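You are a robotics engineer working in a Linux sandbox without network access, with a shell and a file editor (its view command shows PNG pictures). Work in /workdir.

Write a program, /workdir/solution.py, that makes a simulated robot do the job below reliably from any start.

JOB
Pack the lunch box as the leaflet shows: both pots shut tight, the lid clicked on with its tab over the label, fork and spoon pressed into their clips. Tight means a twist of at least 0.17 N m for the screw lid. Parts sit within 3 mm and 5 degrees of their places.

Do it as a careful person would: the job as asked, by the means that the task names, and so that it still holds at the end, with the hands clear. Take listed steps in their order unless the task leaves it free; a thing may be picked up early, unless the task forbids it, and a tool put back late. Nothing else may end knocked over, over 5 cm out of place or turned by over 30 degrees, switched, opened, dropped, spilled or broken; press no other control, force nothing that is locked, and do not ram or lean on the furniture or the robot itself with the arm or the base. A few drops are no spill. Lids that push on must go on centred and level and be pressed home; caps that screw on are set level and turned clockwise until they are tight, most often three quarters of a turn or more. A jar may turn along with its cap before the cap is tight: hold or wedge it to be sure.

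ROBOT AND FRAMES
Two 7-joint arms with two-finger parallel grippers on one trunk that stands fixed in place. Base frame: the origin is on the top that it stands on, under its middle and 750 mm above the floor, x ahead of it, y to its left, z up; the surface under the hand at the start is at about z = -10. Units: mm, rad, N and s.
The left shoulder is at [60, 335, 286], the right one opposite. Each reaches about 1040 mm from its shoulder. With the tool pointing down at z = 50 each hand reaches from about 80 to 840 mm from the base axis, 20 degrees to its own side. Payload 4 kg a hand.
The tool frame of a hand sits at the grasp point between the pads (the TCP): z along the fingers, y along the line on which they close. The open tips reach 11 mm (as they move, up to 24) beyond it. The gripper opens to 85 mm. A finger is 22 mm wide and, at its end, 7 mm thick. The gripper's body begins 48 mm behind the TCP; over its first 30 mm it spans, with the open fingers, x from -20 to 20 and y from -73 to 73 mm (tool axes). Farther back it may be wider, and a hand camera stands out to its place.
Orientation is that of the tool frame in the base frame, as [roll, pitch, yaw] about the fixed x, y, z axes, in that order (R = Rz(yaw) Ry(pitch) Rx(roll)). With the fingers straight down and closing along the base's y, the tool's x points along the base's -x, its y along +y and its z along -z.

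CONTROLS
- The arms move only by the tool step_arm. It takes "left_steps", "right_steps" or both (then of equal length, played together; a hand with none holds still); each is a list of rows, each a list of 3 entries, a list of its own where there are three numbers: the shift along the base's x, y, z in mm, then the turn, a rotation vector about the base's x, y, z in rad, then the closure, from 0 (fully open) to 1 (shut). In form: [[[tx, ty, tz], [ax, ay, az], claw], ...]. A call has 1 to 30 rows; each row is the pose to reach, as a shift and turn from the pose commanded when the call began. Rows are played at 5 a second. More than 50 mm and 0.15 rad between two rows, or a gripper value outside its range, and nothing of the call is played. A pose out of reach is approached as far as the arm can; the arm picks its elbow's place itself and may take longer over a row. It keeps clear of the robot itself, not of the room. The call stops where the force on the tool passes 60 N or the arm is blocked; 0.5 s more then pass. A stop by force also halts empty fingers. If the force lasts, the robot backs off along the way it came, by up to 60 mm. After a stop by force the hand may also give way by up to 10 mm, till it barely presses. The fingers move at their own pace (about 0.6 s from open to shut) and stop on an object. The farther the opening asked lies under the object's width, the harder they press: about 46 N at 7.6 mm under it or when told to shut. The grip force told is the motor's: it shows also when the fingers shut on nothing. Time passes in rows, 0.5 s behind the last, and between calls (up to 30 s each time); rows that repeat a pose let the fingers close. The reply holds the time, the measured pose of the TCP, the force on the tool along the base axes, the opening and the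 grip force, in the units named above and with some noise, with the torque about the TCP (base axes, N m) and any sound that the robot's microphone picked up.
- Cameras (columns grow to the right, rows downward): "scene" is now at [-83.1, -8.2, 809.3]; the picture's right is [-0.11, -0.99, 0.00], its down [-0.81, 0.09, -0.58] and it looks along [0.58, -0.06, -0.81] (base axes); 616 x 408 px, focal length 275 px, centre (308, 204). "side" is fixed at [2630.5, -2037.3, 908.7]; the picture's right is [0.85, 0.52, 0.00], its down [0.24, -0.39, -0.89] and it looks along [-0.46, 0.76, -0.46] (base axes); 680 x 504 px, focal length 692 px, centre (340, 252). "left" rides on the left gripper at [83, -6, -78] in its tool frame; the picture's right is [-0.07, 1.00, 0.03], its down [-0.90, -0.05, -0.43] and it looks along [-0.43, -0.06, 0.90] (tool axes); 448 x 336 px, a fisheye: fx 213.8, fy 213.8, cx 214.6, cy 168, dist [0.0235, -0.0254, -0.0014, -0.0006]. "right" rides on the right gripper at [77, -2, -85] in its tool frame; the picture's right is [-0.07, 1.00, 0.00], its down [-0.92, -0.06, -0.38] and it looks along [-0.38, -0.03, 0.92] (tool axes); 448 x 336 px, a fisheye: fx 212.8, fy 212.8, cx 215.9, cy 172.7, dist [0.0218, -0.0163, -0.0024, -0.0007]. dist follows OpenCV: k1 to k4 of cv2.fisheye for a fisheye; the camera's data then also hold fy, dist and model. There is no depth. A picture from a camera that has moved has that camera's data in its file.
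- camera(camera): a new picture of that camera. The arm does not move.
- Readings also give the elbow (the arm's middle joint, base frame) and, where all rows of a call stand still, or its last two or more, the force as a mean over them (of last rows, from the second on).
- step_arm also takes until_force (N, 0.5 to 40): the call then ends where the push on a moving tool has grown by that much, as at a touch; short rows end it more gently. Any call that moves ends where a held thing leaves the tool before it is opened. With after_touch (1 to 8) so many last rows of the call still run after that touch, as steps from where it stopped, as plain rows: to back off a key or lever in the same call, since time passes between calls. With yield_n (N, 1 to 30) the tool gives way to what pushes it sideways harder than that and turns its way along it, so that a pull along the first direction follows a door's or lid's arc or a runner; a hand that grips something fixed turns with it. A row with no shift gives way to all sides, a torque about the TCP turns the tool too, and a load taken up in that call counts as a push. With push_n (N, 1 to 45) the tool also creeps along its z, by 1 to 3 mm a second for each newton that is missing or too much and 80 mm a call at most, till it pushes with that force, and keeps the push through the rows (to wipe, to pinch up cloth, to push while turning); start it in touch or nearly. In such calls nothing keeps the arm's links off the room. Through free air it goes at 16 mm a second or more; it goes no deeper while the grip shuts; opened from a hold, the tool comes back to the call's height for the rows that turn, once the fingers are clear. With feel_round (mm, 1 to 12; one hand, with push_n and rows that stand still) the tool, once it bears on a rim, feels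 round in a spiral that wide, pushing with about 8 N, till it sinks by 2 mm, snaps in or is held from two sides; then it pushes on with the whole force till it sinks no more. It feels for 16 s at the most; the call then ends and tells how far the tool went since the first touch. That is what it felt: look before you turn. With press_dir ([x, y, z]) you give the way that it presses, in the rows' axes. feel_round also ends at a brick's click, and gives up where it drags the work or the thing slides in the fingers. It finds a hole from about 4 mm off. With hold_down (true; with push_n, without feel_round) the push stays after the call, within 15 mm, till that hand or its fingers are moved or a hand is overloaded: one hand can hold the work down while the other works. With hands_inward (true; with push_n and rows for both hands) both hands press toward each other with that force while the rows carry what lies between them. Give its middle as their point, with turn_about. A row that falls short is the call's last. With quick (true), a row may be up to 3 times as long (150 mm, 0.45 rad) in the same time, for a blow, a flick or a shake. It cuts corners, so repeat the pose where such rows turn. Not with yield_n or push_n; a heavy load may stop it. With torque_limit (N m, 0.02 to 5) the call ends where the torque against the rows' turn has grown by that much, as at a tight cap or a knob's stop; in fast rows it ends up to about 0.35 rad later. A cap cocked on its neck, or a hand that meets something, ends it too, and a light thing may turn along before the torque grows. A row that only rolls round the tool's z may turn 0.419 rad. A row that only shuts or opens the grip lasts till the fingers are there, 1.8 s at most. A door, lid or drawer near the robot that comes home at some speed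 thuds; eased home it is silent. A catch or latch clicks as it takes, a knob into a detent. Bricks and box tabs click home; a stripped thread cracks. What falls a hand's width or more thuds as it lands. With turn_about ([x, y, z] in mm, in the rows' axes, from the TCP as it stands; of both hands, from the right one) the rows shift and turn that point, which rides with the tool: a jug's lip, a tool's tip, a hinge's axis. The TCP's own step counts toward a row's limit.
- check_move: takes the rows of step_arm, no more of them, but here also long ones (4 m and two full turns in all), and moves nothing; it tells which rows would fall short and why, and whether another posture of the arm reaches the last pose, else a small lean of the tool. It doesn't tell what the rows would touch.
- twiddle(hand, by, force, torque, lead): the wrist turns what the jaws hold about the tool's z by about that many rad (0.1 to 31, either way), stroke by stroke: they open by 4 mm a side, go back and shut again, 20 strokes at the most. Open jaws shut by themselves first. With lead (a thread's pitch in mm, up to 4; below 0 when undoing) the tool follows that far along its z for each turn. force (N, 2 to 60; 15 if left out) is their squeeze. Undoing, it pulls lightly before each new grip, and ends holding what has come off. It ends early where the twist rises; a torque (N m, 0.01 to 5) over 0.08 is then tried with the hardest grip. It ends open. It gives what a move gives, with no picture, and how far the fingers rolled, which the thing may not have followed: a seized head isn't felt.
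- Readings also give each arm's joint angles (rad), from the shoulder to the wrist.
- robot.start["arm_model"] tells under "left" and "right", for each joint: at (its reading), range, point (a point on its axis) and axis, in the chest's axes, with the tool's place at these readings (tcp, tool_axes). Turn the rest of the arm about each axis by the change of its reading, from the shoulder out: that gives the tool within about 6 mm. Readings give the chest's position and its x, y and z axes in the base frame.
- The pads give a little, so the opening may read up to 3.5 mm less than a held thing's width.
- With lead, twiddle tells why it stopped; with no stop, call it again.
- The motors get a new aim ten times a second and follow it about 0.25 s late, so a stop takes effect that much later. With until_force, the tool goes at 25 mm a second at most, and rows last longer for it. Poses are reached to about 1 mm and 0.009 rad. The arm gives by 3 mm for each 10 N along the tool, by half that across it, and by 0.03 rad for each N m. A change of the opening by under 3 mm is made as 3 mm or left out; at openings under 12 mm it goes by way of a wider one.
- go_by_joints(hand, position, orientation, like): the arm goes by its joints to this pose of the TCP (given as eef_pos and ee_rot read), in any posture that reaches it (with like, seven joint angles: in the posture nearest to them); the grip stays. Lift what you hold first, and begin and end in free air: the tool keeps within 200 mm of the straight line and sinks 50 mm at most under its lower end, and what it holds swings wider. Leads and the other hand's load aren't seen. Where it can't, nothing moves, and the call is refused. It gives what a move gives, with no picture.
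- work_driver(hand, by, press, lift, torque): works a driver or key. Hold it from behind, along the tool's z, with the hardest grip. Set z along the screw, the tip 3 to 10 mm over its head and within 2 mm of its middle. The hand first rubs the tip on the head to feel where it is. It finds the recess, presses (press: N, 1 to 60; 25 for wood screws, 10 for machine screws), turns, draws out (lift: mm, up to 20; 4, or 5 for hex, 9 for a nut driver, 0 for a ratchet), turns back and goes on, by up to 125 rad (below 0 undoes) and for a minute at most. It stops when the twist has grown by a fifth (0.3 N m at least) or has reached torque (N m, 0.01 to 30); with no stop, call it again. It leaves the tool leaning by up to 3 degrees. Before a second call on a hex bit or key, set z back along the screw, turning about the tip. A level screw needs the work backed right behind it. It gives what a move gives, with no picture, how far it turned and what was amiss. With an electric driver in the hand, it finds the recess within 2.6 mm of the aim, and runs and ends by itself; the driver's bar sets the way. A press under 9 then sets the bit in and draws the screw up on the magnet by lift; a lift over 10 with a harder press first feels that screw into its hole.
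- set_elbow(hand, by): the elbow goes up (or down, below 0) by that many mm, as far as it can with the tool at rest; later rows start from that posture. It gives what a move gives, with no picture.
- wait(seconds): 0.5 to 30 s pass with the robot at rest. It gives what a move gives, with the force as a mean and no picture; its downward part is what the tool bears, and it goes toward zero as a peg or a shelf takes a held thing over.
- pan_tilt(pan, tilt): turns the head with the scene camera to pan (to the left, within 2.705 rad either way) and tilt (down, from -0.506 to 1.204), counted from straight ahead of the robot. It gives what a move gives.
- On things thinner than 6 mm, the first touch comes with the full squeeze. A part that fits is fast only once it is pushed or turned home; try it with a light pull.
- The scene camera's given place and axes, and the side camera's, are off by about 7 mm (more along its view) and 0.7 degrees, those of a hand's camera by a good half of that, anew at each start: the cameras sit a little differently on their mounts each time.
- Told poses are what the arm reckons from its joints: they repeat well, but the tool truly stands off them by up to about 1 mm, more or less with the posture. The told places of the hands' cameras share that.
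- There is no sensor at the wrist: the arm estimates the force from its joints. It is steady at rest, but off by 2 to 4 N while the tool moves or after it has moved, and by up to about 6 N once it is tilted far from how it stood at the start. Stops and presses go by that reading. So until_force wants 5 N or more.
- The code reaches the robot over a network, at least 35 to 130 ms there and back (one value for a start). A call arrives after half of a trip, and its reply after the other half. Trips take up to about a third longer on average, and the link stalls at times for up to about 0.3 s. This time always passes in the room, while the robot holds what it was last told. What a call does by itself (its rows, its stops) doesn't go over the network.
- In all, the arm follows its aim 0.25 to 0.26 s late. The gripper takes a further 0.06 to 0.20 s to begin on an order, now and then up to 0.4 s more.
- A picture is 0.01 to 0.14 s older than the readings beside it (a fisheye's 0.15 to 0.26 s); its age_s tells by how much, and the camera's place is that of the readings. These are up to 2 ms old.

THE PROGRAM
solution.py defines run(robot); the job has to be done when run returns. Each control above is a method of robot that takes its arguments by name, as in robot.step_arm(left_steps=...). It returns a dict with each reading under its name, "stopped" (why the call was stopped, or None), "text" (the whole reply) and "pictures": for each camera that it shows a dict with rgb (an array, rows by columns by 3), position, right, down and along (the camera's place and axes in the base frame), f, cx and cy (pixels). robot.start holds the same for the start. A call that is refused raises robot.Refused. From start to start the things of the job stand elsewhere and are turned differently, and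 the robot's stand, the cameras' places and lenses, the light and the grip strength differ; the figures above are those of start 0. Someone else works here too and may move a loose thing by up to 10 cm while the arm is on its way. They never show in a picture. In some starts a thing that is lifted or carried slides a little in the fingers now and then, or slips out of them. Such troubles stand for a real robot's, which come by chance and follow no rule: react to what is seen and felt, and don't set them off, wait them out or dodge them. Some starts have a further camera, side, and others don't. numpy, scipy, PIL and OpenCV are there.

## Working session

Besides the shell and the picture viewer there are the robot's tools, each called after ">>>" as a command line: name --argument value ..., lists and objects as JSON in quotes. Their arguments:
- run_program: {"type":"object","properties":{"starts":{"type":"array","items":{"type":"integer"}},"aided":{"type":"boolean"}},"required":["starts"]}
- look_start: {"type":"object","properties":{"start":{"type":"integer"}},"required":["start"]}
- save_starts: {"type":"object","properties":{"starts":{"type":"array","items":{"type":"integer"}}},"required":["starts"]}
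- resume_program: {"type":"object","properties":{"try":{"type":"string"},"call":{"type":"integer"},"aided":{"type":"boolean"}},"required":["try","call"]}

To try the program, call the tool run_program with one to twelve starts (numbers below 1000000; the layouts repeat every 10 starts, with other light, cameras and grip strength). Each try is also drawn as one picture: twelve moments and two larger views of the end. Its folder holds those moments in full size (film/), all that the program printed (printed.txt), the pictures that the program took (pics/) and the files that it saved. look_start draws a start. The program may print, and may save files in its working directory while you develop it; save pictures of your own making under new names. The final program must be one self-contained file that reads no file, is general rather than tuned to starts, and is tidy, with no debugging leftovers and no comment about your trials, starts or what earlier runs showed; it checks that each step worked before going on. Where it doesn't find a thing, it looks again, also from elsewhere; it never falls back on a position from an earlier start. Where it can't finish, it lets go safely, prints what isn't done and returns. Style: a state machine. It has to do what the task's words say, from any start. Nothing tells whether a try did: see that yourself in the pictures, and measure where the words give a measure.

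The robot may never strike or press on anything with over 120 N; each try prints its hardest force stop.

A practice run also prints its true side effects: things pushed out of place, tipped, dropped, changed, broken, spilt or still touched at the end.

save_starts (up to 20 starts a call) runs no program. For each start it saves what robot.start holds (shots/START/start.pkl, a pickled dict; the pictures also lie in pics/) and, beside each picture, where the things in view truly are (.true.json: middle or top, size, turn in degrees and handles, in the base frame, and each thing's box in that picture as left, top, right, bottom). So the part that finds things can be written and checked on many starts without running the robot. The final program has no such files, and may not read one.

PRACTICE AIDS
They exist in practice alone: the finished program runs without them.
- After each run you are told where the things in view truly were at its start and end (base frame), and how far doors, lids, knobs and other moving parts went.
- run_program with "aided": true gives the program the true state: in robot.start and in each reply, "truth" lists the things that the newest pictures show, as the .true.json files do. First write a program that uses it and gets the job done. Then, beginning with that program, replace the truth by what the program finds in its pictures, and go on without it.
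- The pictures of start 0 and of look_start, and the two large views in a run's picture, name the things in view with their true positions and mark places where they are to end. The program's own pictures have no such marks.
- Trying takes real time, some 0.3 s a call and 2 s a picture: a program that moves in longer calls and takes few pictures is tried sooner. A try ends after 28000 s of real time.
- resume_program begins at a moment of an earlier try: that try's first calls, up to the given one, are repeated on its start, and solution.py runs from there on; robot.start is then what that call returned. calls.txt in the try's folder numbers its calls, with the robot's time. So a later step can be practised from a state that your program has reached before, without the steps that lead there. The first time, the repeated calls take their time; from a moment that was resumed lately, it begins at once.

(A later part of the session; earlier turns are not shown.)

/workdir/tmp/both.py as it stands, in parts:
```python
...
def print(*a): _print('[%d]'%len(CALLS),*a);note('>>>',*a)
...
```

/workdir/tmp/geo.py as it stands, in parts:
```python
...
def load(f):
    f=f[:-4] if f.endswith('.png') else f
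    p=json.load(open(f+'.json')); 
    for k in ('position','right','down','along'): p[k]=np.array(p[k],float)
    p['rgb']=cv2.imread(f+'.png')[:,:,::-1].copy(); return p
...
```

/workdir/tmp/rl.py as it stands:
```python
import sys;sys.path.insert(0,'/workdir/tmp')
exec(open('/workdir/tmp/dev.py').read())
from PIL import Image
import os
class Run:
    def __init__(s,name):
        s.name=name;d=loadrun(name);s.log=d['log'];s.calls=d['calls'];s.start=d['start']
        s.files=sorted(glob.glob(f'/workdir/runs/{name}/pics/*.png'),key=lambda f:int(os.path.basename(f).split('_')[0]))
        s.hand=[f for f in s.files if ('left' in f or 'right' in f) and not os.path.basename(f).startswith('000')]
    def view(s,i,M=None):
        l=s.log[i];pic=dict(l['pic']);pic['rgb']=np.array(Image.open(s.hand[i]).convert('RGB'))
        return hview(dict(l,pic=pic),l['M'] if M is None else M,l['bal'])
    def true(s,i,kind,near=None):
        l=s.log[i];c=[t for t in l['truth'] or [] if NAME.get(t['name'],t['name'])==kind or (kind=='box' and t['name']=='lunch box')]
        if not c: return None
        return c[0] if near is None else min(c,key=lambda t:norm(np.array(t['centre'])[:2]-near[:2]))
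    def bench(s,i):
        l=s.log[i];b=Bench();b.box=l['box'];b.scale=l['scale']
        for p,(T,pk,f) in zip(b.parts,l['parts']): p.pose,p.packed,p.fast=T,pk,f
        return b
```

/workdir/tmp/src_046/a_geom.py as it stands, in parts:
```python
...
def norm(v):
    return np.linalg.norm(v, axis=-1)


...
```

>>> run_program --starts '[410,411,412,413,414,415,416,417,418,419,420,421]'

```text
start 410: the program ran to its end; ended at 1302 s after 845 calls; force stops 0; side effects: none; picture: runs/051_start410/film.png
truly, at the start (base frame, mm): long divider middle [362.0, -115.0, 21.0], turned -71.0 degrees; short divider middle [607.0, -219.0, 21.0], turned 76.0 degrees; short divider middle [596.0, -10.0, 21.0], turned -85.0 degrees; dip pot middle [364.0, 30.0, 19.0], turned 94.0 degrees; raisin pot middle [422.0, 194.0, 19.0], turned -100.0 degrees; baking cup middle [517.0, 42.0, 13.0], turned 94.0 degrees; mini quiche middle [580.0, 109.0, 15.0], turned -102.0 degrees; baking cup middle [511.0, 125.0, 13.0], turned 94.0 degrees; mini quiche middle [368.0, 103.0, 15.0], turned -149.0 degrees; clementine middle [483.0, 206.0, 21.0], turned 29.0 degrees; ice pack middle [349.0, 205.0, 14.0], turned -12.0 degrees; snap lid middle [422.0, 49.0, 7.0], turned -153.0 degrees; screw lid middle [438.0, 110.0, 7.0], turned 60.0 degrees; lunch box lid middle [460.0, -374.0, 16.0], turned -86.0 degrees; lunch fork middle [574.0, -383.0, 13.0], turned -76.0 degrees; lunch spoon middle [628.0, -373.0, 13.0], turned 94.0 degrees
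truly, at the end (base frame, mm): long divider middle [485.0, -131.0, 24.0], turned -87.0 degrees; short divider middle [483.0, -96.0, 24.0], turned 3.0 degrees; short divider middle [488.0, -166.0, 24.0], turned -177.0 degrees; dip pot middle [452.0, -203.0, 23.0], turned 3.0 degrees; raisin pot middle [527.0, -200.0, 23.0], turned -154.0 degrees; baking cup middle [522.0, -129.0, 16.0], turned 13.0 degrees; mini quiche middle [523.0, -128.0, 21.0], turned 152.0 degrees; baking cup middle [448.0, -133.0, 16.0], turned 14.0 degrees; mini quiche middle [448.0, -133.0, 21.0], turned 121.0 degrees; clementine middle [445.0, -62.0, 25.0], turned -91.0 degrees; ice pack middle [517.0, -58.0, 18.0], turned 94.0 degrees; snap lid middle [452.0, -203.0, 38.0], turned -124.0 degrees; screw lid middle [527.0, -200.0, 38.0], turned -16.0 degrees; lunch box lid middle [489.0, -131.0, 60.0], turned 93.0 degrees; lunch fork middle [529.0, -130.0, 65.0], turned 93.0 degrees; lunch spoon middle [442.0, -135.0, 65.0], turned 93.0 degrees
[845] The lunch box is packed.

start 411: the program ran to its end; ended at 1307 s after 850 calls; force stops 0; side effects: none; picture: runs/051_start411/film.png
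truly, at the start (base frame, mm): long divider middle [314.0, -135.0, 26.0], turned -54.0 degrees; short divider middle [583.0, -63.0, 26.0], turned -68.0 degrees; short divider middle [479.0, 80.0, 26.0], turned -54.0 degrees; dip pot middle [161.0, 144.0, 25.0], turned 31.0 degrees; raisin pot middle [184.0, 85.0, 25.0], turned 28.0 degrees; baking cup middle [370.0, 102.0, 18.0], turned 126.0 degrees; mini quiche middle [227.0, 186.0, 20.0], turned 112.0 degrees; baking cup middle [320.0, 171.0, 18.0], turned 126.0 degrees; mini quiche middle [270.0, 228.0, 20.0], turned 17.0 degrees; clementine middle [245.0, -6.0, 26.0], turned 142.0 degrees; ice pack middle [393.0, 197.0, 19.0], turned 163.0 degrees; snap lid middle [246.0, 125.0, 13.0], turned -72.0 degrees; screw lid middle [292.0, 52.0, 13.0], turned 145.0 degrees; lunch box lid middle [546.0, -304.0, 21.0], turned -69.0 degrees; lunch fork middle [640.0, -204.0, 18.0], turned 122.0 degrees; lunch spoon middle [687.0, -196.0, 18.0], turned 126.0 degrees
truly, at the end (base frame, mm): long divider middle [434.0, -65.0, 30.0], turned -54.0 degrees; short divider middle [413.0, -36.0, 30.0], turned -144.0 degrees; short divider middle [455.0, -94.0, 30.0], turned 36.0 degrees; dip pot middle [445.0, -144.0, 28.0], turned -59.0 degrees; raisin pot middle [506.0, -101.0, 28.0], turned 100.0 degrees; baking cup middle [405.0, -86.0, 21.0], turned 159.0 degrees; mini quiche middle [463.0, -41.0, 26.0], turned 126.0 degrees; baking cup middle [463.0, -41.0, 21.0], turned 115.0 degrees; mini quiche middle [405.0, -85.0, 26.0], turned -58.0 degrees; clementine middle [362.0, -27.0, 30.0], turned 159.0 degrees; ice pack middle [422.0, 16.0, 23.0], turned 126.0 degrees; snap lid middle [445.0, -144.0, 43.0], turned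 124.0 degrees; screw lid middle [506.0, -101.0, 43.0], turned -153.0 degrees; lunch box lid middle [437.0, -62.0, 66.0], turned 126.0 degrees; lunch fork middle [471.0, -40.0, 71.0], turned 126.0 degrees; lunch spoon middle [400.0, -92.0, 71.0], turned 126.0 degrees
[850] The lunch box is packed.

start 412: the program ran to its end; ended at 1329 s after 893 calls; force stops 0; side effects: none; picture: runs/051_start412/film.png
truly, at the start (base frame, mm): long divider middle [341.0, -109.0, 22.0], turned -71.0 degrees; short divider middle [592.0, -179.0, 22.0], turned 114.0 degrees; short divider middle [578.0, -9.0, 22.0], turned 118.0 degrees; dip pot middle [311.0, 111.0, 21.0], turned -128.0 degrees; raisin pot middle [321.0, 51.0, 21.0], turned -65.0 degrees; baking cup middle [496.0, 61.0, 14.0], turned 95.0 degrees; mini quiche middle [566.0, 134.0, 16.0], turned 3.0 degrees; baking cup middle [488.0, 145.0, 14.0], turned 95.0 degrees; mini quiche middle [302.0, 204.0, 16.0], turned -97.0 degrees; clementine middle [458.0, 246.0, 23.0], turned -159.0 degrees; ice pack middle [392.0, 232.0, 16.0], turned -60.0 degrees; snap lid middle [401.0, 39.0, 9.0], turned 89.0 degrees; screw lid middle [399.0, 124.0, 9.0], turned 136.0 degrees; lunch box lid middle [450.0, -381.0, 18.0], turned -94.0 degrees; lunch fork middle [569.0, -360.0, 14.0], turned -85.0 degrees; lunch spoon middle [609.0, -347.0, 15.0], turned 84.0 degrees
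truly, at the end (base frame, mm): long divider middle [467.0, -112.0, 26.0], turned -85.0 degrees; short divider middle [463.0, -76.0, 26.0], turned -175.0 degrees; short divider middle [469.0, -147.0, 26.0], turned 5.0 degrees; dip pot middle [435.0, -187.0, 25.0], turned 157.0 degrees; raisin pot middle [509.0, -181.0, 25.0], turned -112.0 degrees; baking cup middle [504.0, -109.0, 18.0], turned -165.0 degrees; mini quiche middle [504.0, -109.0, 23.0], turned -103.0 degrees; baking cup middle [430.0, -116.0, 18.0], turned 175.0 degrees; mini quiche middle [431.0, -116.0, 23.0], turned -112.0 degrees; clementine middle [422.0, -46.0, 27.0], turned -99.0 degrees; ice pack middle [497.0, -38.0, 19.0], turned -87.0 degrees; snap lid middle [435.0, -187.0, 40.0], turned 149.0 degrees; screw lid middle [509.0, -181.0, 40.0], turned 92.0 degrees; lunch box lid middle [470.0, -112.0, 62.0], turned 95.0 degrees; lunch fork middle [511.0, -110.0, 68.0], turned 95.0 degrees; lunch spoon middle [423.0, -118.0, 68.0], turned 95.0 degrees
[893] The lunch box is packed.

start 413: the program ran to its end; ended at 1597 s after 995 calls; force stops 0; side effects: none; picture: runs/051_start413/film.png
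truly, at the start (base frame, mm): long divider middle [348.0, -66.0, 23.0], turned -87.0 degrees; short divider middle [604.0, -157.0, 23.0], turned 109.0 degrees; short divider middle [592.0, 25.0, 23.0], turned 117.0 degrees; dip pot middle [433.0, 273.0, 21.0], turned 133.0 degrees; raisin pot middle [517.0, 298.0, 21.0], turned 26.0 degrees; baking cup middle [512.0, 119.0, 14.0], turned 93.0 degrees; mini quiche middle [360.0, 193.0, 16.0], turned -42.0 degrees; baking cup middle [508.0, 206.0, 14.0], turned 93.0 degrees; mini quiche middle [351.0, 127.0, 16.0], turned 63.0 degrees; clementine middle [349.0, 278.0, 23.0], turned 179.0 degrees; ice pack middle [586.0, 210.0, 16.0], turned 54.0 degrees; snap lid middle [444.0, 188.0, 9.0], turned -160.0 degrees; screw lid middle [414.0, 100.0, 9.0], turned -90.0 degrees; lunch box lid middle [436.0, -345.0, 18.0], turned -91.0 degrees; lunch fork middle [552.0, -339.0, 14.0], turned -95.0 degrees; lunch spoon middle [614.0, -332.0, 15.0], turned 84.0 degrees
truly, at the end (base frame, mm): long divider middle [472.0, -61.0, 26.0], turned -88.0 degrees; short divider middle [473.0, -98.0, 26.0], turned -178.0 degrees; short divider middle [471.0, -24.0, 26.0], turned -178.0 degrees; dip pot middle [435.0, -136.0, 25.0], turned 102.0 degrees; raisin pot middle [513.0, -134.0, 25.0], turned -53.0 degrees; baking cup middle [433.0, -62.0, 18.0], turned 11.0 degrees; mini quiche middle [511.0, -60.0, 23.0], turned -147.0 degrees; baking cup middle [511.0, -59.0, 18.0], turned -30.0 degrees; mini quiche middle [433.0, -61.0, 23.0], turned -13.0 degrees; clementine middle [432.0, 13.0, 27.0], turned 148.0 degrees; ice pack middle [508.0, 15.0, 20.0], turned -88.0 degrees; snap lid middle [435.0, -136.0, 41.0], turned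 -178.0 degrees; screw lid middle [513.0, -134.0, 41.0], turned -16.0 degrees; lunch box lid middle [476.0, -61.0, 63.0], turned 92.0 degrees; lunch fork middle [518.0, -61.0, 70.0], turned 92.0 degrees; lunch spoon middle [427.0, -64.0, 70.0], turned 92.0 degrees
[77] CARRY: the long divider has slipped from the fingers
[129] CARRY: the long divider has slipped from the fingers
[995] The lunch box is packed.

start 414: the program ran to its end; ended at 1390 s after 902 calls; force stops 0; side effects: none; picture: runs/051_start414/film.png
truly, at the start (base frame, mm): long divider middle [338.0, -110.0, 23.0], turned -79.0 degrees; short divider middle [590.0, -157.0, 23.0], turned 66.0 degrees; short divider middle [577.0, 19.0, 23.0], turned 78.0 degrees; dip pot middle [302.0, 222.0, 21.0], turned -1.0 degrees; raisin pot middle [316.0, 160.0, 21.0], turned 21.0 degrees; baking cup middle [491.0, 91.0, 14.0], turned 98.0 degrees; mini quiche middle [409.0, 247.0, 16.0], turned 137.0 degrees; baking cup middle [480.0, 175.0, 14.0], turned 98.0 degrees; mini quiche middle [469.0, 259.0, 16.0], turned 179.0 degrees; clementine middle [327.0, 92.0, 23.0], turned -62.0 degrees; ice pack middle [553.0, 169.0, 16.0], turned -121.0 degrees; snap lid middle [407.0, 176.0, 9.0], turned -25.0 degrees; screw lid middle [425.0, 71.0, 9.0], turned 131.0 degrees; lunch box lid middle [453.0, -332.0, 18.0], turned -87.0 degrees; lunch fork middle [572.0, -330.0, 15.0], turned -89.0 degrees; lunch spoon middle [629.0, -323.0, 15.0], turned 98.0 degrees
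truly, at the end (base frame, mm): long divider middle [470.0, -85.0, 27.0], turned -83.0 degrees; short divider middle [474.0, -121.0, 27.0], turned 8.0 degrees; short divider middle [465.0, -50.0, 27.0], turned 8.0 degrees; dip pot middle [441.0, -161.0, 25.0], turned -15.0 degrees; raisin pot middle [517.0, -151.0, 25.0], turned -42.0 degrees; baking cup middle [433.0, -91.0, 18.0], turned 18.0 degrees; mini quiche middle [508.0, -80.0, 23.0], turned 108.0 degrees; baking cup middle [507.0, -80.0, 18.0], turned 177.0 degrees; mini quiche middle [434.0, -92.0, 23.0], turned 149.0 degrees; clementine middle [424.0, -19.0, 27.0], turned -47.0 degrees; ice pack middle [497.0, -11.0, 20.0], turned 97.0 degrees; snap lid middle [441.0, -161.0, 40.0], turned 65.0 degrees; screw lid middle [517.0, -151.0, 40.0], turned 160.0 degrees; lunch box lid middle [474.0, -85.0, 62.0], turned 97.0 degrees; lunch fork middle [514.0, -81.0, 68.0], turned 97.0 degrees; lunch spoon middle [426.0, -93.0, 68.0], turned 97.0 degrees
[902] The lunch box is packed.

start 415: the program ran to its end; ended at 1259 s after 845 calls; force stops 0; side effects: none; picture: runs/051_start415/film.png
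truly, at the start (base frame, mm): long divider middle [327.0, -14.0, 25.0], turned -82.0 degrees; short divider middle [582.0, -90.0, 25.0], turned -59.0 degrees; short divider middle [570.0, 102.0, 25.0], turned -78.0 degrees; dip pot middle [424.0, 354.0, 23.0], turned 171.0 degrees; raisin pot middle [363.0, 317.0, 23.0], turned 3.0 degrees; baking cup middle [468.0, 180.0, 16.0], turned 98.0 degrees; mini quiche middle [300.0, 311.0, 18.0], turned 127.0 degrees; baking cup middle [456.0, 264.0, 16.0], turned 98.0 degrees; mini quiche middle [312.0, 137.0, 18.0], turned -159.0 degrees; clementine middle [308.0, 227.0, 25.0], turned -172.0 degrees; ice pack middle [529.0, 264.0, 18.0], turned 5.0 degrees; snap lid middle [382.0, 243.0, 11.0], turned 167.0 degrees; screw lid middle [403.0, 163.0, 11.0], turned -8.0 degrees; lunch box lid middle [439.0, -279.0, 20.0], turned -80.0 degrees; lunch fork middle [568.0, -249.0, 16.0], turned -70.0 degrees; lunch spoon middle [605.0, -246.0, 17.0], turned 102.0 degrees
truly, at the end (base frame, mm): long divider middle [448.0, 2.0, 29.0], turned -84.0 degrees; short divider middle [451.0, -34.0, 29.0], turned 6.0 degrees; short divider middle [444.0, 38.0, 29.0], turned 6.0 degrees; dip pot middle [419.0, -72.0, 27.0], turned 34.0 degrees; raisin pot middle [492.0, -65.0, 27.0], turned 155.0 degrees; baking cup middle [411.0, -2.0, 20.0], turned 85.0 degrees; mini quiche middle [485.0, 8.0, 25.0], turned -158.0 degrees; baking cup middle [485.0, 8.0, 20.0], turned -28.0 degrees; mini quiche middle [410.0, -2.0, 25.0], turned -41.0 degrees; clementine middle [402.0, 70.0, 29.0], turned -173.0 degrees; ice pack middle [476.0, 79.0, 22.0], turned -83.0 degrees; snap lid middle [419.0, -72.0, 42.0], turned 136.0 degrees;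 screw lid middle [492.0, -65.0, 42.0], turned -10.0 degrees; lunch box lid middle [451.0, 3.0, 64.0], turned 96.0 degrees; lunch fork middle [492.0, 6.0, 70.0], turned 96.0 degrees; lunch spoon middle [404.0, -4.0, 70.0], turned 96.0 degrees
[845] The lunch box is packed.

start 416: the program ran to its end; ended at 1467 s after 974 calls; force stops 0; side effects: none; picture: runs/051_start416/film.png
truly, at the start (base frame, mm): long divider middle [342.0, -123.0, 21.0], turned -53.0 degrees; short divider middle [559.0, -59.0, 21.0], turned 116.0 degrees; short divider middle [480.0, 109.0, 21.0], turned -50.0 degrees; dip pot middle [229.0, 200.0, 19.0], turned -152.0 degrees; raisin pot middle [187.0, 75.0, 19.0], turned 43.0 degrees; baking cup middle [371.0, 108.0, 13.0], turned 127.0 degrees; mini quiche middle [165.0, 157.0, 15.0], turned -122.0 degrees; baking cup middle [321.0, 175.0, 13.0], turned 127.0 degrees; mini quiche middle [394.0, 210.0, 15.0], turned -152.0 degrees; clementine middle [239.0, -7.0, 21.0], turned -141.0 degrees; ice pack middle [266.0, 253.0, 14.0], turned -38.0 degrees; snap lid middle [272.0, 122.0, 8.0], turned -16.0 degrees; screw lid middle [303.0, 43.0, 8.0], turned 31.0 degrees; lunch box lid middle [564.0, -274.0, 16.0], turned 133.0 degrees; lunch fork middle [649.0, -208.0, 13.0], turned 127.0 degrees; lunch spoon middle [700.0, -176.0, 13.0], turned 124.0 degrees
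truly, at the end (base frame, mm): long divider middle [436.0, -56.0, 25.0], turned -53.0 degrees; short divider middle [415.0, -29.0, 25.0], turned -143.0 degrees; short divider middle [457.0, -84.0, 25.0], turned 37.0 degrees; dip pot middle [448.0, -134.0, 23.0], turned 133.0 degrees; raisin pot middle [506.0, -90.0, 23.0], turned -103.0 degrees; baking cup middle [406.0, -77.0, 16.0], turned 161.0 degrees; mini quiche middle [406.0, -77.0, 21.0], turned -124.0 degrees; baking cup middle [464.0, -35.0, 16.0], turned 51.0 degrees; mini quiche middle [465.0, -34.0, 21.0], turned -123.0 degrees; clementine middle [364.0, -22.0, 25.0], turned -111.0 degrees; ice pack middle [421.0, 23.0, 18.0], turned -53.0 degrees; snap lid middle [448.0, -134.0, 38.0], turned -90.0 degrees; screw lid middle [506.0, -90.0, 38.0], turned -162.0 degrees; lunch box lid middle [439.0, -54.0, 60.0], turned 127.0 degrees; lunch fork middle [471.0, -32.0, 65.0], turned 127.0 degrees; lunch spoon middle [402.0, -84.0, 65.0], turned 128.0 degrees
[640] CARRY: the ice pack has slipped from the fingers
[829] CARRY: the fork has slipped from the fingers
[974] The lunch box is packed.

start 417: the program ran to its end; ended at 1409 s after 963 calls; force stops 0; side effects: none; picture: runs/051_start417/film.png
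truly, at the start (base frame, mm): long divider middle [332.0, -60.0, 25.0], turned -86.0 degrees; short divider middle [600.0, -119.0, 25.0], turned -73.0 degrees; short divider middle [584.0, 47.0, 25.0], turned -58.0 degrees; dip pot middle [354.0, 110.0, 24.0], turned 37.0 degrees; raisin pot middle [459.0, 330.0, 24.0], turned 132.0 degrees; baking cup middle [493.0, 146.0, 17.0], turned 96.0 degrees; mini quiche middle [571.0, 245.0, 19.0], turned -143.0 degrees; baking cup middle [484.0, 232.0, 17.0], turned 96.0 degrees; mini quiche middle [319.0, 308.0, 19.0], turned 173.0 degrees; clementine middle [319.0, 234.0, 26.0], turned -167.0 degrees; ice pack middle [397.0, 321.0, 18.0], turned 103.0 degrees; snap lid middle [428.0, 133.0, 11.0], turned 33.0 degrees; screw lid middle [418.0, 201.0, 11.0], turned 175.0 degrees; lunch box lid middle [445.0, -287.0, 20.0], turned 86.0 degrees; lunch fork middle [582.0, -279.0, 17.0], turned -83.0 degrees; lunch spoon middle [620.0, -280.0, 17.0], turned 96.0 degrees
truly, at the end (base frame, mm): long divider middle [463.0, -33.0, 29.0], turned -86.0 degrees; short divider middle [466.0, -69.0, 29.0], turned -176.0 degrees; short divider middle [461.0, 3.0, 29.0], turned 4.0 degrees; dip pot middle [431.0, -109.0, 27.0], turned 39.0 degrees; raisin pot middle [507.0, -103.0, 27.0], turned 84.0 degrees; baking cup middle [425.0, -36.0, 20.0], turned 84.0 degrees; mini quiche middle [501.0, -30.0, 26.0], turned 95.0 degrees; baking cup middle [502.0, -30.0, 20.0], turned -29.0 degrees; mini quiche middle [424.0, -35.0, 26.0], turned 172.0 degrees; clementine middle [420.0, 36.0, 29.0], turned 178.0 degrees; ice pack middle [495.0, 42.0, 22.0], turned -85.0 degrees; snap lid middle [431.0, -109.0, 43.0], turned 122.0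 degrees; screw lid middle [507.0, -103.0, 43.0], turned 16.0 degrees; lunch box lid middle [467.0, -33.0, 65.0], turned 94.0 degrees; lunch fork middle [509.0, -31.0, 71.0], turned 94.0 degrees; lunch spoon middle [419.0, -38.0, 71.0], turned 94.0 degrees
[963] The lunch box is packed.

start 418: the program ran to its end; ended at 1458 s after 907 calls; force stops 0; side effects: none; picture: runs/051_start418/film.png
truly, at the start (base frame, mm): long divider middle [322.0, -49.0, 26.0], turned 96.0 degrees; short divider middle [571.0, -62.0, 26.0], turned 111.0 degrees; short divider middle [560.0, 112.0, 26.0], turned -58.0 degrees; dip pot middle [309.0, 207.0, 24.0], turned -26.0 degrees; raisin pot middle [367.0, 339.0, 24.0], turned 178.0 degrees; baking cup middle [473.0, 166.0, 17.0], turned 98.0 degrees; mini quiche middle [306.0, 142.0, 19.0], turned 104.0 degrees; baking cup middle [461.0, 251.0, 17.0], turned 98.0 degrees; mini quiche middle [547.0, 263.0, 19.0], turned 153.0 degrees; clementine middle [316.0, 297.0, 26.0], turned 167.0 degrees; ice pack middle [445.0, 342.0, 19.0], turned -15.0 degrees; snap lid middle [409.0, 150.0, 12.0], turned -44.0 degrees; screw lid middle [372.0, 240.0, 12.0], turned -3.0 degrees; lunch box lid middle [437.0, -264.0, 21.0], turned -86.0 degrees; lunch fork middle [567.0, -257.0, 18.0], turned 98.0 degrees; lunch spoon middle [618.0, -266.0, 18.0], turned 112.0 degrees
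truly, at the end (base frame, mm): long divider middle [452.0, -14.0, 30.0], turned 98.0 degrees; short divider middle [457.0, -49.0, 30.0], turned 8.0 degrees; short divider middle [447.0, 22.0, 30.0], turned 8.0 degrees; dip pot middle [426.0, -91.0, 28.0], turned -42.0 degrees; raisin pot middle [498.0, -80.0, 28.0], turned -77.0 degrees; baking cup middle [415.0, -18.0, 21.0], turned 88.0 degrees; mini quiche middle [416.0, -19.0, 26.0], turned 133.0 degrees; baking cup middle [489.0, -9.0, 21.0], turned -27.0 degrees; mini quiche middle [490.0, -9.0, 26.0], turned 122.0 degrees; clementine middle [405.0, 52.0, 30.0], turned 137.0 degrees; ice pack middle [479.0, 63.0, 23.0], turned 98.0 degrees; snap lid middle [426.0, -91.0, 43.0], turned -44.0 degrees; screw lid middle [498.0, -80.0, 43.0], turned -5.0 degrees; lunch box lid middle [456.0, -13.0, 66.0], turned 98.0 degrees; lunch fork middle [497.0, -9.0, 72.0], turned 97.0 degrees; lunch spoon middle [408.0, -22.0, 72.0], turned 98.0 degrees
[161] CARRY: the short divider has slipped from the fingers
[907] The lunch box is packed.

start 419: the program ran to its end; ended at 1207 s after 827 calls; force stops 0; side effects: none; picture: runs/051_start419/film.png
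truly, at the start (base frame, mm): long divider middle [323.0, -18.0, 27.0], turned -102.0 degrees; short divider middle [531.0, -156.0, 27.0], turned 50.0 degrees; short divider middle [574.0, -2.0, 27.0], turned 83.0 degrees; dip pot middle [373.0, 119.0, 26.0], turned -29.0 degrees; raisin pot middle [479.0, 296.0, 26.0], turned 83.0 degrees; baking cup middle [516.0, 101.0, 19.0], turned 78.0 degrees; mini quiche middle [383.0, 201.0, 21.0], turned -67.0 degrees; baking cup middle [533.0, 182.0, 19.0], turned 78.0 degrees; mini quiche middle [535.0, 254.0, 21.0], turned 73.0 degrees; clementine middle [407.0, 280.0, 28.0], turned 75.0 degrees; ice pack middle [599.0, 153.0, 20.0], turned 165.0 degrees; snap lid middle [469.0, 206.0, 14.0], turned 100.0 degrees; screw lid middle [442.0, 98.0, 14.0], turned 104.0 degrees; lunch box lid middle [343.0, -280.0, 22.0], turned -112.0 degrees; lunch fork middle [457.0, -317.0, 19.0], turned -102.0 degrees; lunch spoon middle [507.0, -314.0, 20.0], turned 69.0 degrees
truly, at the end (base frame, mm): long divider middle [437.0, -52.0, 31.0], turned -102.0 degrees; short divider middle [430.0, -86.0, 31.0], turned 168.0 degrees; short divider middle [444.0, -18.0, 31.0], turned 168.0 degrees; dip pot middle [387.0, -113.0, 29.0], turned 32.0 degrees; raisin pot middle [458.0, -128.0, 29.0], turned -167.0 degrees; baking cup middle [402.0, -44.0, 23.0], turned 135.0 degrees; mini quiche middle [475.0, -59.0, 28.0], turned -7.0 degrees; baking cup middle [474.0, -59.0, 23.0], turned 158.0 degrees; mini quiche middle [402.0, -44.0, 28.0], turned 27.0 degrees; clementine middle [416.0, 25.0, 31.0], turned 30.0 degrees; ice pack middle [486.0, 9.0, 24.0], turned 79.0 degrees; snap lid middle [387.0, -112.0, 45.0], turned -34.0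 degrees; screw lid middle [458.0, -128.0, 44.0], turned 92.0 degrees; lunch box lid middle [441.0, -53.0, 66.0], turned 78.0 degrees; lunch fork middle [480.0, -62.0, 72.0], turned 78.0 degrees; lunch spoon middle [394.0, -45.0, 72.0], turned 78.0 degrees
[827] The lunch box is packed.

start 420: the program ran to its end; ended at 1578 s after 1016 calls; force stops 0; side effects: none; picture: runs/051_start420/film.png
truly, at the start (base frame, mm): long divider middle [362.0, -115.0, 21.0], turned -71.0 degrees; short divider middle [607.0, -219.0, 21.0], turned 76.0 degrees; short divider middle [596.0, -10.0, 21.0], turned -85.0 degrees; dip pot middle [364.0, 30.0, 19.0], turned 94.0 degrees; raisin pot middle [422.0, 194.0, 19.0], turned -100.0 degrees; baking cup middle [517.0, 42.0, 13.0], turned 94.0 degrees; mini quiche middle [580.0, 109.0, 15.0], turned -102.0 degrees; baking cup middle [511.0, 125.0, 13.0], turned 94.0 degrees; mini quiche middle [368.0, 103.0, 15.0], turned -149.0 degrees; clementine middle [483.0, 206.0, 21.0], turned 29.0 degrees; ice pack middle [349.0, 205.0, 14.0], turned -12.0 degrees; snap lid middle [422.0, 49.0, 7.0], turned -153.0 degrees; screw lid middle [438.0, 110.0, 7.0], turned 60.0 degrees; lunch box lid middle [460.0, -374.0, 16.0], turned -86.0 degrees; lunch fork middle [574.0, -383.0, 13.0], turned -76.0 degrees; lunch spoon middle [628.0, -373.0, 13.0], turned 94.0 degrees
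truly, at the end (base frame, mm): long divider middle [481.0, -128.0, 24.0], turned -85.0 degrees; short divider middle [478.0, -93.0, 24.0], turned 5.0 degrees; short divider middle [484.0, -163.0, 24.0], turned -175.0 degrees; dip pot middle [451.0, -201.0, 23.0], turned 95.0 degrees; raisin pot middle [522.0, -195.0, 23.0], turned -150.0 degrees; baking cup middle [444.0, -132.0, 16.0], turned 105.0 degrees; mini quiche middle [518.0, -125.0, 21.0], turned -120.0 degrees; baking cup middle [517.0, -125.0, 16.0], turned 15.0 degrees; mini quiche middle [444.0, -132.0, 21.0], turned 121.0 degrees; clementine middle [439.0, -61.0, 25.0], turned -91.0 degrees; ice pack middle [511.0, -54.0, 18.0], turned -85.0 degrees; snap lid middle [451.0, -201.0, 38.0], turned -119.0 degrees; screw lid middle [522.0, -195.0, 38.0], turned 78.0 degrees; lunch box lid middle [485.0, -127.0, 60.0], turned 95.0 degrees; lunch fork middle [525.0, -125.0, 65.0], turned 95.0 degrees; lunch spoon middle [438.0, -134.0, 65.0], turned 95.0 degrees
[157] SEAT: the short divider stops 38 mm over its place
[240] CARRY: the short divider has slipped from the fingers
[1016] The lunch box is packed.

start 421: the program ran to its end; ended at 1223 s after 843 calls; force stops 0; side effects: none; picture: runs/051_start421/film.png
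truly, at the start (base frame, mm): long divider middle [314.0, -135.0, 26.0], turned -54.0 degrees; short divider middle [583.0, -63.0, 26.0], turned -68.0 degrees; short divider middle [479.0, 80.0, 26.0], turned -54.0 degrees; dip pot middle [161.0, 144.0, 25.0], turned 31.0 degrees; raisin pot middle [184.0, 85.0, 25.0], turned 28.0 degrees; baking cup middle [370.0, 102.0, 18.0], turned 126.0 degrees; mini quiche middle [227.0, 186.0, 20.0], turned 112.0 degrees; baking cup middle [320.0, 171.0, 18.0], turned 126.0 degrees; mini quiche middle [270.0, 228.0, 20.0], turned 17.0 degrees; clementine middle [245.0, -6.0, 26.0], turned 142.0 degrees; ice pack middle [393.0, 197.0, 19.0], turned 163.0 degrees; snap lid middle [246.0, 125.0, 13.0], turned -72.0 degrees; screw lid middle [292.0, 52.0, 13.0], turned 145.0 degrees; lunch box lid middle [546.0, -304.0, 21.0], turned -69.0 degrees; lunch fork middle [640.0, -204.0, 18.0], turned 122.0 degrees; lunch spoon middle [687.0, -196.0, 18.0], turned 126.0 degrees
truly, at the end (base frame, mm): long divider middle [433.0, -66.0, 30.0], turned -54.0 degrees; short divider middle [412.0, -38.0, 30.0], turned -144.0 degrees; short divider middle [455.0, -95.0, 30.0], turned 36.0 degrees; dip pot middle [444.0, -145.0, 28.0], turned -58.0 degrees; raisin pot middle [505.0, -102.0, 28.0], turned 12.0 degrees; baking cup middle [403.0, -87.0, 21.0], turned 137.0 degrees; mini quiche middle [463.0, -43.0, 26.0], turned 127.0 degrees; baking cup middle [463.0, -43.0, 21.0], turned 116.0 degrees; mini quiche middle [403.0, -86.0, 26.0], turned 32.0 degrees; clementine middle [360.0, -29.0, 30.0], turned 127.0 degrees; ice pack middle [421.0, 15.0, 23.0], turned 126.0 degrees; snap lid middle [444.0, -145.0, 43.0], turned -57.0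 degrees; screw lid middle [505.0, -102.0, 43.0], turned 118.0 degrees; lunch box lid middle [437.0, -64.0, 66.0], turned 126.0 degrees; lunch fork middle [470.0, -41.0, 71.0], turned 126.0 degrees; lunch spoon middle [399.0, -94.0, 71.0], turned 126.0 degrees
[843] The lunch box is packed.
```

```bash
cd /workdir && ls runs/051_start410 | head -20; grep -l "at the end" runs/051_start410/* 2>/dev/null; cat tmp/u2.py; ls start0/pics; python3 - <<'E'
import json,glob
for f in glob.glob('/workdir/shots/0/pics/*scene*.true.json')+glob.glob('/workdir/shots/0/*scene*.true.json'):
    d=json.load(open(f));print(f);print(json.dumps(d)[:1500])
E
```

```text
calls.txt
film
film.png
log.pkl
pics
printed.txt
solution.py
trace.txt
exec(open('/workdir/tmp/rl.py').read())
for name in sys.argv[1:]:
    R=Run(name);L=R.log;print(name)
    for i in range(1,len(L)-1):
        if L[i]['state']=='check' and L[i+1]['state']!='check':
            b=R.bench(i+1);D=[t['centre'] for t in L[i]['truth'] if 'divider' in t['name'] and norm(np.array(t['centre'])[:2]-b.box[:2,3])<50]
            if len(D)<3: continue
            tb=level(np.r_[np.mean(D,0)[:2],b.box[2,3]],yaw_of(b.box))
            s='%d %s box %s'%(i,L[i]['side'][0],apply(inverse(b.box),tb[:3,3])[:2].round(1))
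            for p in b.parts:
                if p.packed and 'divider' not in p.kind and 'lid' not in p.kind:
                    t=R.true(i,p.kind,p.pose[:3,3])
                    if t: s+=' %s%s/%s'%(p.kind[:3],(apply(inverse(tb),t['centre'])-(p.place if p.base is None else p.base.place)*b.scale)[:2].round(1),(-b.box[:3,:3].T@b.error(p)[:3])[:2].round(1))
            print(s.replace('  ',' ').replace('[ ','['))
000_left.json
000_left.png
000_right.json
000_right.png
000_scene.json
000_scene.png
000_side.json
000_side.png
/workdir/shots/0/pics/000_scene.true.json
{"time_s": 0.0, "things": [{"name": "long divider", "centre": [362.0, -115.0, 21.0], "size": [209.0, 3.0, 38.0], "yaw": -71.0, "tilt": 0, "foot_top_z": [2.0, 40.0], "box": [294, 219, 352, 248]}, {"name": "short divider", "centre": [607.0, -220.0, 21.0], "size": [143.0, 3.0, 38.0], "yaw": 76.0, "tilt": 0, "foot_top_z": [2.0, 40.0], "box": [323, 170, 361, 180]}, {"name": "short divider", "centre": [596.0, -10.0, 21.0], "size": [143.0, 3.0, 38.0], "yaw": -85.0, "tilt": 0, "foot_top_z": [2.0, 40.0], "box": [267, 176, 306, 188]}, {"name": "dip pot", "centre": [364.0, 30.0, 19.0], "size": [45.0, 45.0, 35.0], "yaw": 94.0, "tilt": 0, "foot_top_z": [2.0, 37.0], "box": [272, 229, 286, 245]}, {"name": "raisin pot", "centre": [422.0, 194.0, 19.0], "size": [45.0, 45.0, 35.0], "yaw": -100.0, "tilt": 0, "foot_top_z": [2.0, 37.0], "box": [222, 219, 236, 234]}, {"name": "baking cup", "centre": [517.0, 42.0, 13.0], "size": [53.0, 53.0, 21.0], "yaw": 94.0, "tilt": 0, "foot_top_z": [2.0, 24.0], "box": [266, 194, 281, 208]}, {"name": "mini quiche", "centre": [580.0, 109.0, 15.0], "size": [48.0, 48.0, 26.0], "yaw": -102.0, "tilt": 0, "foot_top_z": [2.0, 27.0], "box": [248, 182, 261, 195]}, {"name": "baking cup", "centre": [511.0,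 125.0, 13.0], "size": [53.0, 53.0, 21.0], "yaw": 94.0, "tilt": 0, "foot_top_z": [2.0, 24.0], "box": [243, 197, 258, 211]}, {"name": "mini quiche", "centre": [368.0, 102.0, 15.0], "size": [48.0, 48.0, 26.0], "yaw": -149.0, "tilt": 0, "foot_top_z": [2.0, 27.0], "box": [249,
```

```bash
cd /workdir && cat > tmp/chk.py <<'E'
# lines: run  long(x y) s1 s2 dip raisin cup cup clem ice  lidyaw iceyaw
import sys,pickle,numpy as np
for line in sys.stdin:
    w=line.split()
    if not w: continue
    v=np.array(w[1:],float);P=v[:18].reshape(9,2)
    sc={0:1.0,1:1.02,2:1.02,3:1.045,4:1.02,5:1.02,6:1.0,7:1.035,8:1.03,9:1.005}[int(w[0])%10]
    c=P[:3].mean(0);a=np.radians(v[18]);R=np.array([[np.cos(a),np.sin(a)],[-np.sin(a),np.cos(a)]]);Q=(P-c)@R.T
    G=np.array([(0,0),(35*np.sign(Q[1,0]),0),(35*np.sign(Q[2,0]),0),(-70.5,36.5),(-70.5,-36.5),(0,36.5*np.sign(Q[5,1])),(0,36.5*np.sign(Q[6,1])),(70.5,36.5),(70.5,-36.5)])*sc
    e=np.linalg.norm(Q-G,axis=1);print(w[0],e.round(1),'max %.1f'%e.max(),'ice turn',(v[19]-v[18]+90)%180-90)
E
for r in 410 411 412 413 414 415 416 417 418 419; do grep -h calibrate runs/051_start$r/trace.txt | sed 's/.*\] \([01]\.[0-9]\{3\}\).*/\1/' | tr '\n' ' '; done; echo
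python3 tmp/chk.py <<'E'
410 485 -131 483 -96 488 -166 452 -203 527 -200 522 -129 448 -133 445 -62 517 -58 93 94
411 434 -65 413 -36 455 -94 445 -144 506 -101 405 -86 463 -41 362 -27 422 16 126 126
412 467 -112 463 -76 469 -147 435 -187 509 -181 504 -109 430 -116 422 -46 497 -38 95 -87
413 472 -61 473 -98 471 -24 435 -136 513 -134 433 -62 511 -59 432 13 508 15 92 -88
414 470 -85 474 -121 465 -50 441 -161 517 -151 433 -91 507 -80 424 -19 497 -11 97.5 97
415 448 2 451 -34 444 38 419 -72 492 -65 411 -2 485 8 402 70 476 79 96 -83
416 436 -56 415 -29 457 -84 448 -134 506 -90 406 -77 464 -35 364 -22 421 23 127 -53
417 463 -33 466 -69 461 3 431 -109 507 -103 425 -36 502 -30 420 36 495 42 94 -85
418 452 -14 457 -49 447 22 426 -91 498 -80 415 -18 489 -9 405 52 479 63 98 98
419 437 -52 430 -86 444 -18 387 -113 458 -128 402 -44 474 -59 416 25 486 9 78 79
420 481 -128 478 -93 484 -163 451 -201 522 -195 444 -132 517 -125 439 -61 511 -54 95 -85
421 433 -66 412 -38 455 -95 444 -145 505 -102 403 -87 463 -43 360 -29 421 15 126 126
E
for r in runs/051*/; do echo -n "$(grep -c 'heard: snap' $r/trace.txt) "; done; grep -h "thud\|crack" runs/051*/trace.txt | cut -c1-100
```

```text
0.999 1.014 1.012 1.054 1.019 1.018 0.997 1.036 1.028 1.004 
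410 [0.3 0.5 0.8 0.7 1.6 0.2 0.9 0.5 1.3] max 1.6 ice turn 1.0
411 [0.  0.1 0.1 1.6 0.5 1.4 2.4 1.8 1. ] max 2.4 ice turn 0.0
412 [0.7 0.2 0.5 0.7 1.2 0.8 1.3 2.9 1.2] max 2.9 ice turn -2.0
413 [0.  0.5 0.5 1.5 0.8 0.9 1.1 1.8 1.1] max 1.8 ice turn 0.0
414 [0.5 0.4 0.1 1.2 1.3 0.8 0.6 0.6 1.8] max 1.8 ice turn -0.5
415 [0.3 0.6 0.5 1.6 0.7 0.4 2.1 1.2 2. ] max 2.1 ice turn 1.0
416 [0.3 0.6 0.3 1.4 1.7 1.6 1.3 0.4 2. ] max 2.0 ice turn 0.0
417 [0.3 0.2 0.2 0.6 0.9 0.7 1.  1.3 1. ] max 1.3 ice turn 1.0
418 [0.3 0.4 0.  1.1 1.4 0.9 0.6 1.1 0.5] max 1.4 ice turn 0.0
419 [0.  0.5 0.5 0.9 0.9 1.  1.3 0.2 1.7] max 1.7 ice turn 1.0
420 [0.  0.1 0.1 0.5 1.5 1.  0.4 0.5 0.6] max 1.5 ice turn 0.0
421 [0.5 0.7 0.7 2.  1.  1.2 1.5 1.4 1.3] max 2.0 ice turn 0.0
4 4 4 4 4 4 4 4 4 4 4 4 
```

View /workdir/runs/051_start416/film.png

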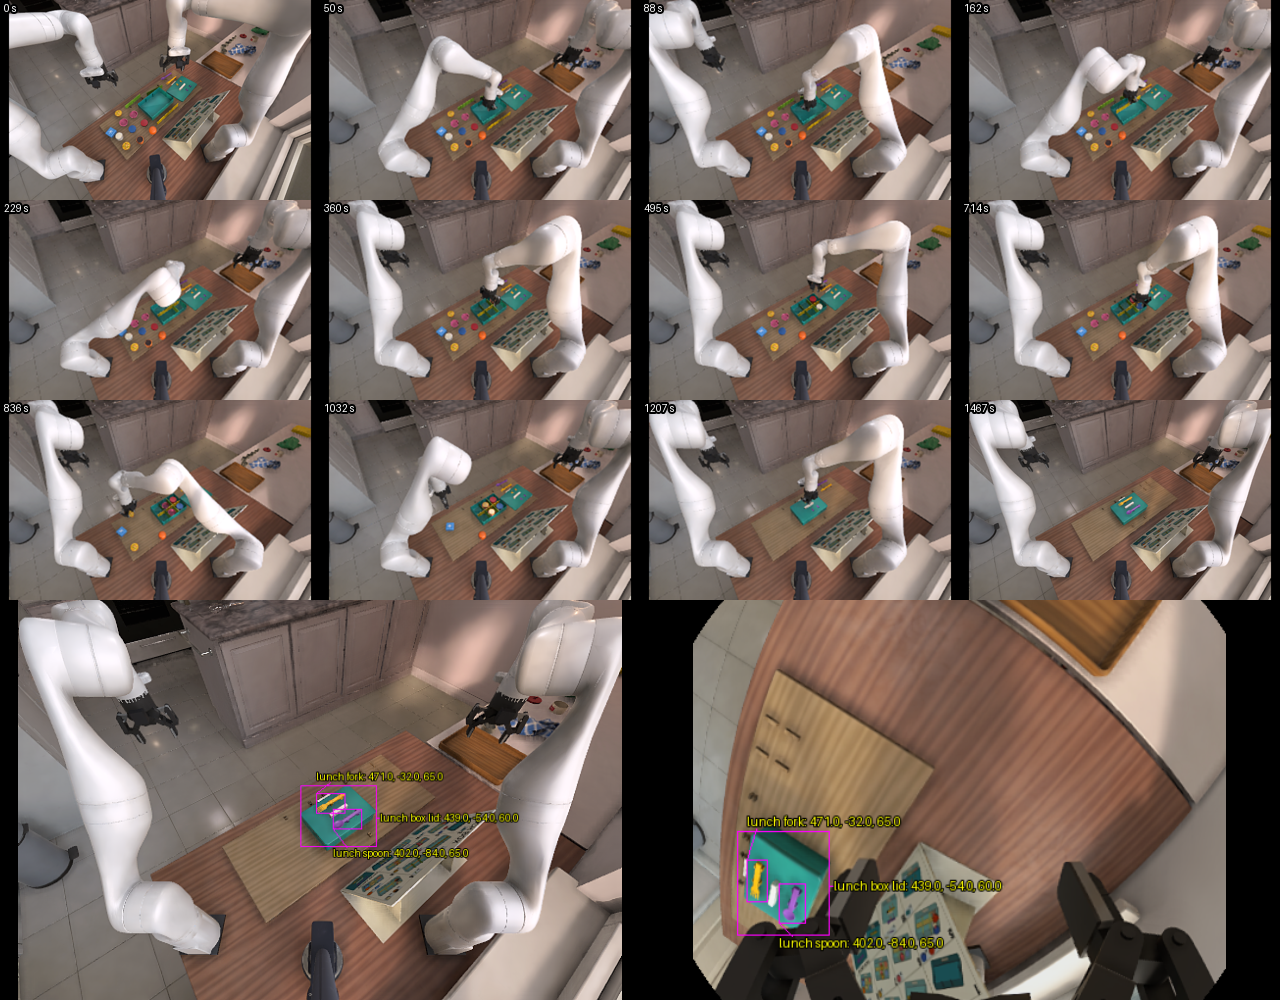

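```bash
cd /workdir && grep -A9 "LOCATE clementine" runs/051_start412/trace.txt | cut -c1-200; for r in runs/04[126]*/ runs/051*/; do echo -n "$(basename $r | cut -c10-): $(grep -o 'cle\[[^]]*\]' $r/trace.txt | tr -d '\n' | sed 's/cle//g; s/  */ /g') | "; done; echo; grep -B12 -A3 "stops 38" runs/051_start420/trace.txt | cut -c1-170;  grep -B12 -A3 "stops 28" runs/046_start404/trace.txt | cut -c1-170
```

```text
 679 1016.8 == LOCATE clementine
 684 1026.1 locate left m 100 100  gap 85.0 0.0 w 0.0
 694 1037.6 grasp left m 85  gap 48.8 2.8 w 0.0
 697 1042.8    in hand 1.00 [-1.4  0.1  1.5  0.  -0.1 -0. ] 1.00 [-2.2 -0.1  1.7  0.   0.1  0. ]  gap 48.8
 699 1044.6    in hand 1.00 [-1.4  0.1  1.5  0.  -0.1 -0. ] 1.00 [-2.3 -0.   2.   0.  -0.1 -0. ]  gap 48.8
 700 1048.3 carry left m 100 100 100 100 100 100 88 88
 705 1055.2 seat -> RELEASE d [-0.6  -0.26  0.45] push -2.1 w 1.7 yaw -45
 714 1069.0 check left m 92 94 91 85 74 74 75 90 86 95 100 sho[ 0.4 -3.4]0.0 dip[ 0.2 -1.2] cle[ 1.1 -1.4] 
 714 1069.0 == NUDGE ice pack
 727 1089.9 nudge right m 97 97 100 100
200: [0.3 0.2] | 201: [0.6 1. ] | 202: [ 0.2 -1. ] | 203: [0.4 0.2] | 204: [-0.4 -0.2] | 205: [ 0.4 -0.1] | 206: [ 0.6 -0.3] | 207: [0.4 0.6] | 209: [ 0.6 -1.3][ 0.6 -1.3][ 0.6 -1.3][ 0.6 -1.3][ 0.6 -1.3][ 0.6 -1.3][ 0.6 -1.3] | 210: [ 1. -1.4][ 1. -1.4][ 1. -1.4][ 1. -1.4][ 1. -1.4][ 1. -1.4][ 1. -1.4] | 211: [ 0.1 -0.3] | 212:  | 213: [-0.4 -0.3] | 214: [-0.3 1.1] | 215: [-0.6 -0.9] | 216: [ 0.2 -0.3] | 217: [ 0.3 -0.9] | 218: [ 1.4 -1.8][ 0.8 -0.5] | 219: [ 0.5 -0.2] | 220: [1.1 0.3] | 221: [-1. 0.4] | 400: [-0.1 -1.3][-0.1 -1.3][-0.1 -1.3][-0.1 -1.3][-0.1 -1.3][-0.1 -1.3][-0.1 -1.3] | 401: [ 0.2 -0.8] | 402: [-0. -0.] | 403: [ 0.3 -0.4] | 404: [ 1.4 -0.7][ 1.4 -0.7][ 1.4 -0.7][ 1.4 -0.7][ 1.4 -0.7][ 1.4 -0.7][ 1.4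 -0.7] | 405: [0.3 0.1] | 406:  | 407: [-0.2 -0.5] | 408: [ 0.6 -1. ][ 0.6 -1. ][ 0.6 -1. ][ 0.6 -1. ][ 0.6 -1. ][ 0.6 -1. ][ 0.6 -1. ] | 409:  | 410: [-0.2 -0.1] | 411: [-0. -0.3] | 412: [ 1.1 -1.4][ 1.3 -1.6][ 1.3 -1.6][ 1.3 -1.6][ 1.3 -1.6][ 1.3 -1.6][ 1.3 -1.6][ 1.3 -1.6] | 413: [-0.3 -0.1] | 414: [0.6 0.1] | 415: [ 0.1 -0.4] | 416: [ 0.8 -0.5] | 417: [ 1.3 -1. ][ 1.3 -1. ][ 1.3 -1. ][ 1.3 -1. ][ 1.3 -1. ][ 1.3 -1. ][ 1.3 -1. ] | 418: [ 1.1 -0.7][ 1.1 -0.7][ 1.1 -0.7][ 1.1 -0.7][ 1.1 -0.7][ 1.1 -0.7][ 1.1 -0.7] | 419: [-0.1 0. ] | 420: [0.8 0.3] | 421: [ 0.4 -1.6][ 0.4 -1.6][ 0.4 -1.6][ 0.4 -1.6][ 0.4 -1.6][ 0.4 -1.6][ 0.4 -1.6] | 
  89  179.5 seat -> RELEASE d [-0.71  0.32  0.  ] push 11.2 w -0.7 yaw -180
  98  192.9 check left m 93 100 lon[-0.4  0.2]0.0 
  98  192.9 == LOCATE short divider
 103  203.5 locate right m 96 0 97  gap 85.3 0.0 w 1.2
 114  214.7 grasp right m 100  gap 2.7 41.5 w 1.2
 117  220.3    in hand 1.00 [ 1.  -0.5  2.4  0.  -2.9  0.2] 0.99 [ 0.4  0.   1.7  0.  -2.3  0.2]  gap 2.7
 118  221.9 carry right m 100 99 87 87
 127  230.5    met at 45.1 [0. 0.]
 136  240.2    met at 33.7 [1. 0.]
 142  246.6    met at 33.3 [ 1. -1.]
 148  253.2    met at 32.4 [1. 1.]
 155  260.4    met at 33.9 [ 1. -2.]
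 157  262.6 >>> SEAT: the short divider stops 38 mm over its place
 167  279.0 recover right 
 185  312.7 take_stock [('short divider', '')]
 185  312.7 == LOCATE short divider
  45   96.2 find_label right 
  62  131.3 take_stock []
  62  131.3 == LOCATE long divider
  66  153.1 locate left m 98 6 98  gap 84.7 0.0 w -0.4
  77  164.7 grasp left m 99  gap 2.9 36.3 w -0.4
  80  169.6    in hand 0.97 [-0.4 -0.2 -5.8  0.   3.3  0.3] 0.94 [-0.2 -0.8 -3.4  0.   1.9  0.2]  gap 2.9
  81  171.2 carry left m 97 94 92 93
  90  182.5    met at 36.8 [0. 0.]
  95  189.1    met at 32.8 [ 0. -1.]
 102  197.6    met at 29.3 [0. 1.]
 109  205.0    met at 26.9 [0.7 1. ]
 116  212.7    met at 24.7 [-0.7  1. ]
 118  214.9 >>> SEAT: the long divider stops 28 mm over its place
 126  229.2 recover left 
 143  261.4 take_stock [('long divider', '')]
 143  261.4 == LOCATE long divider
```

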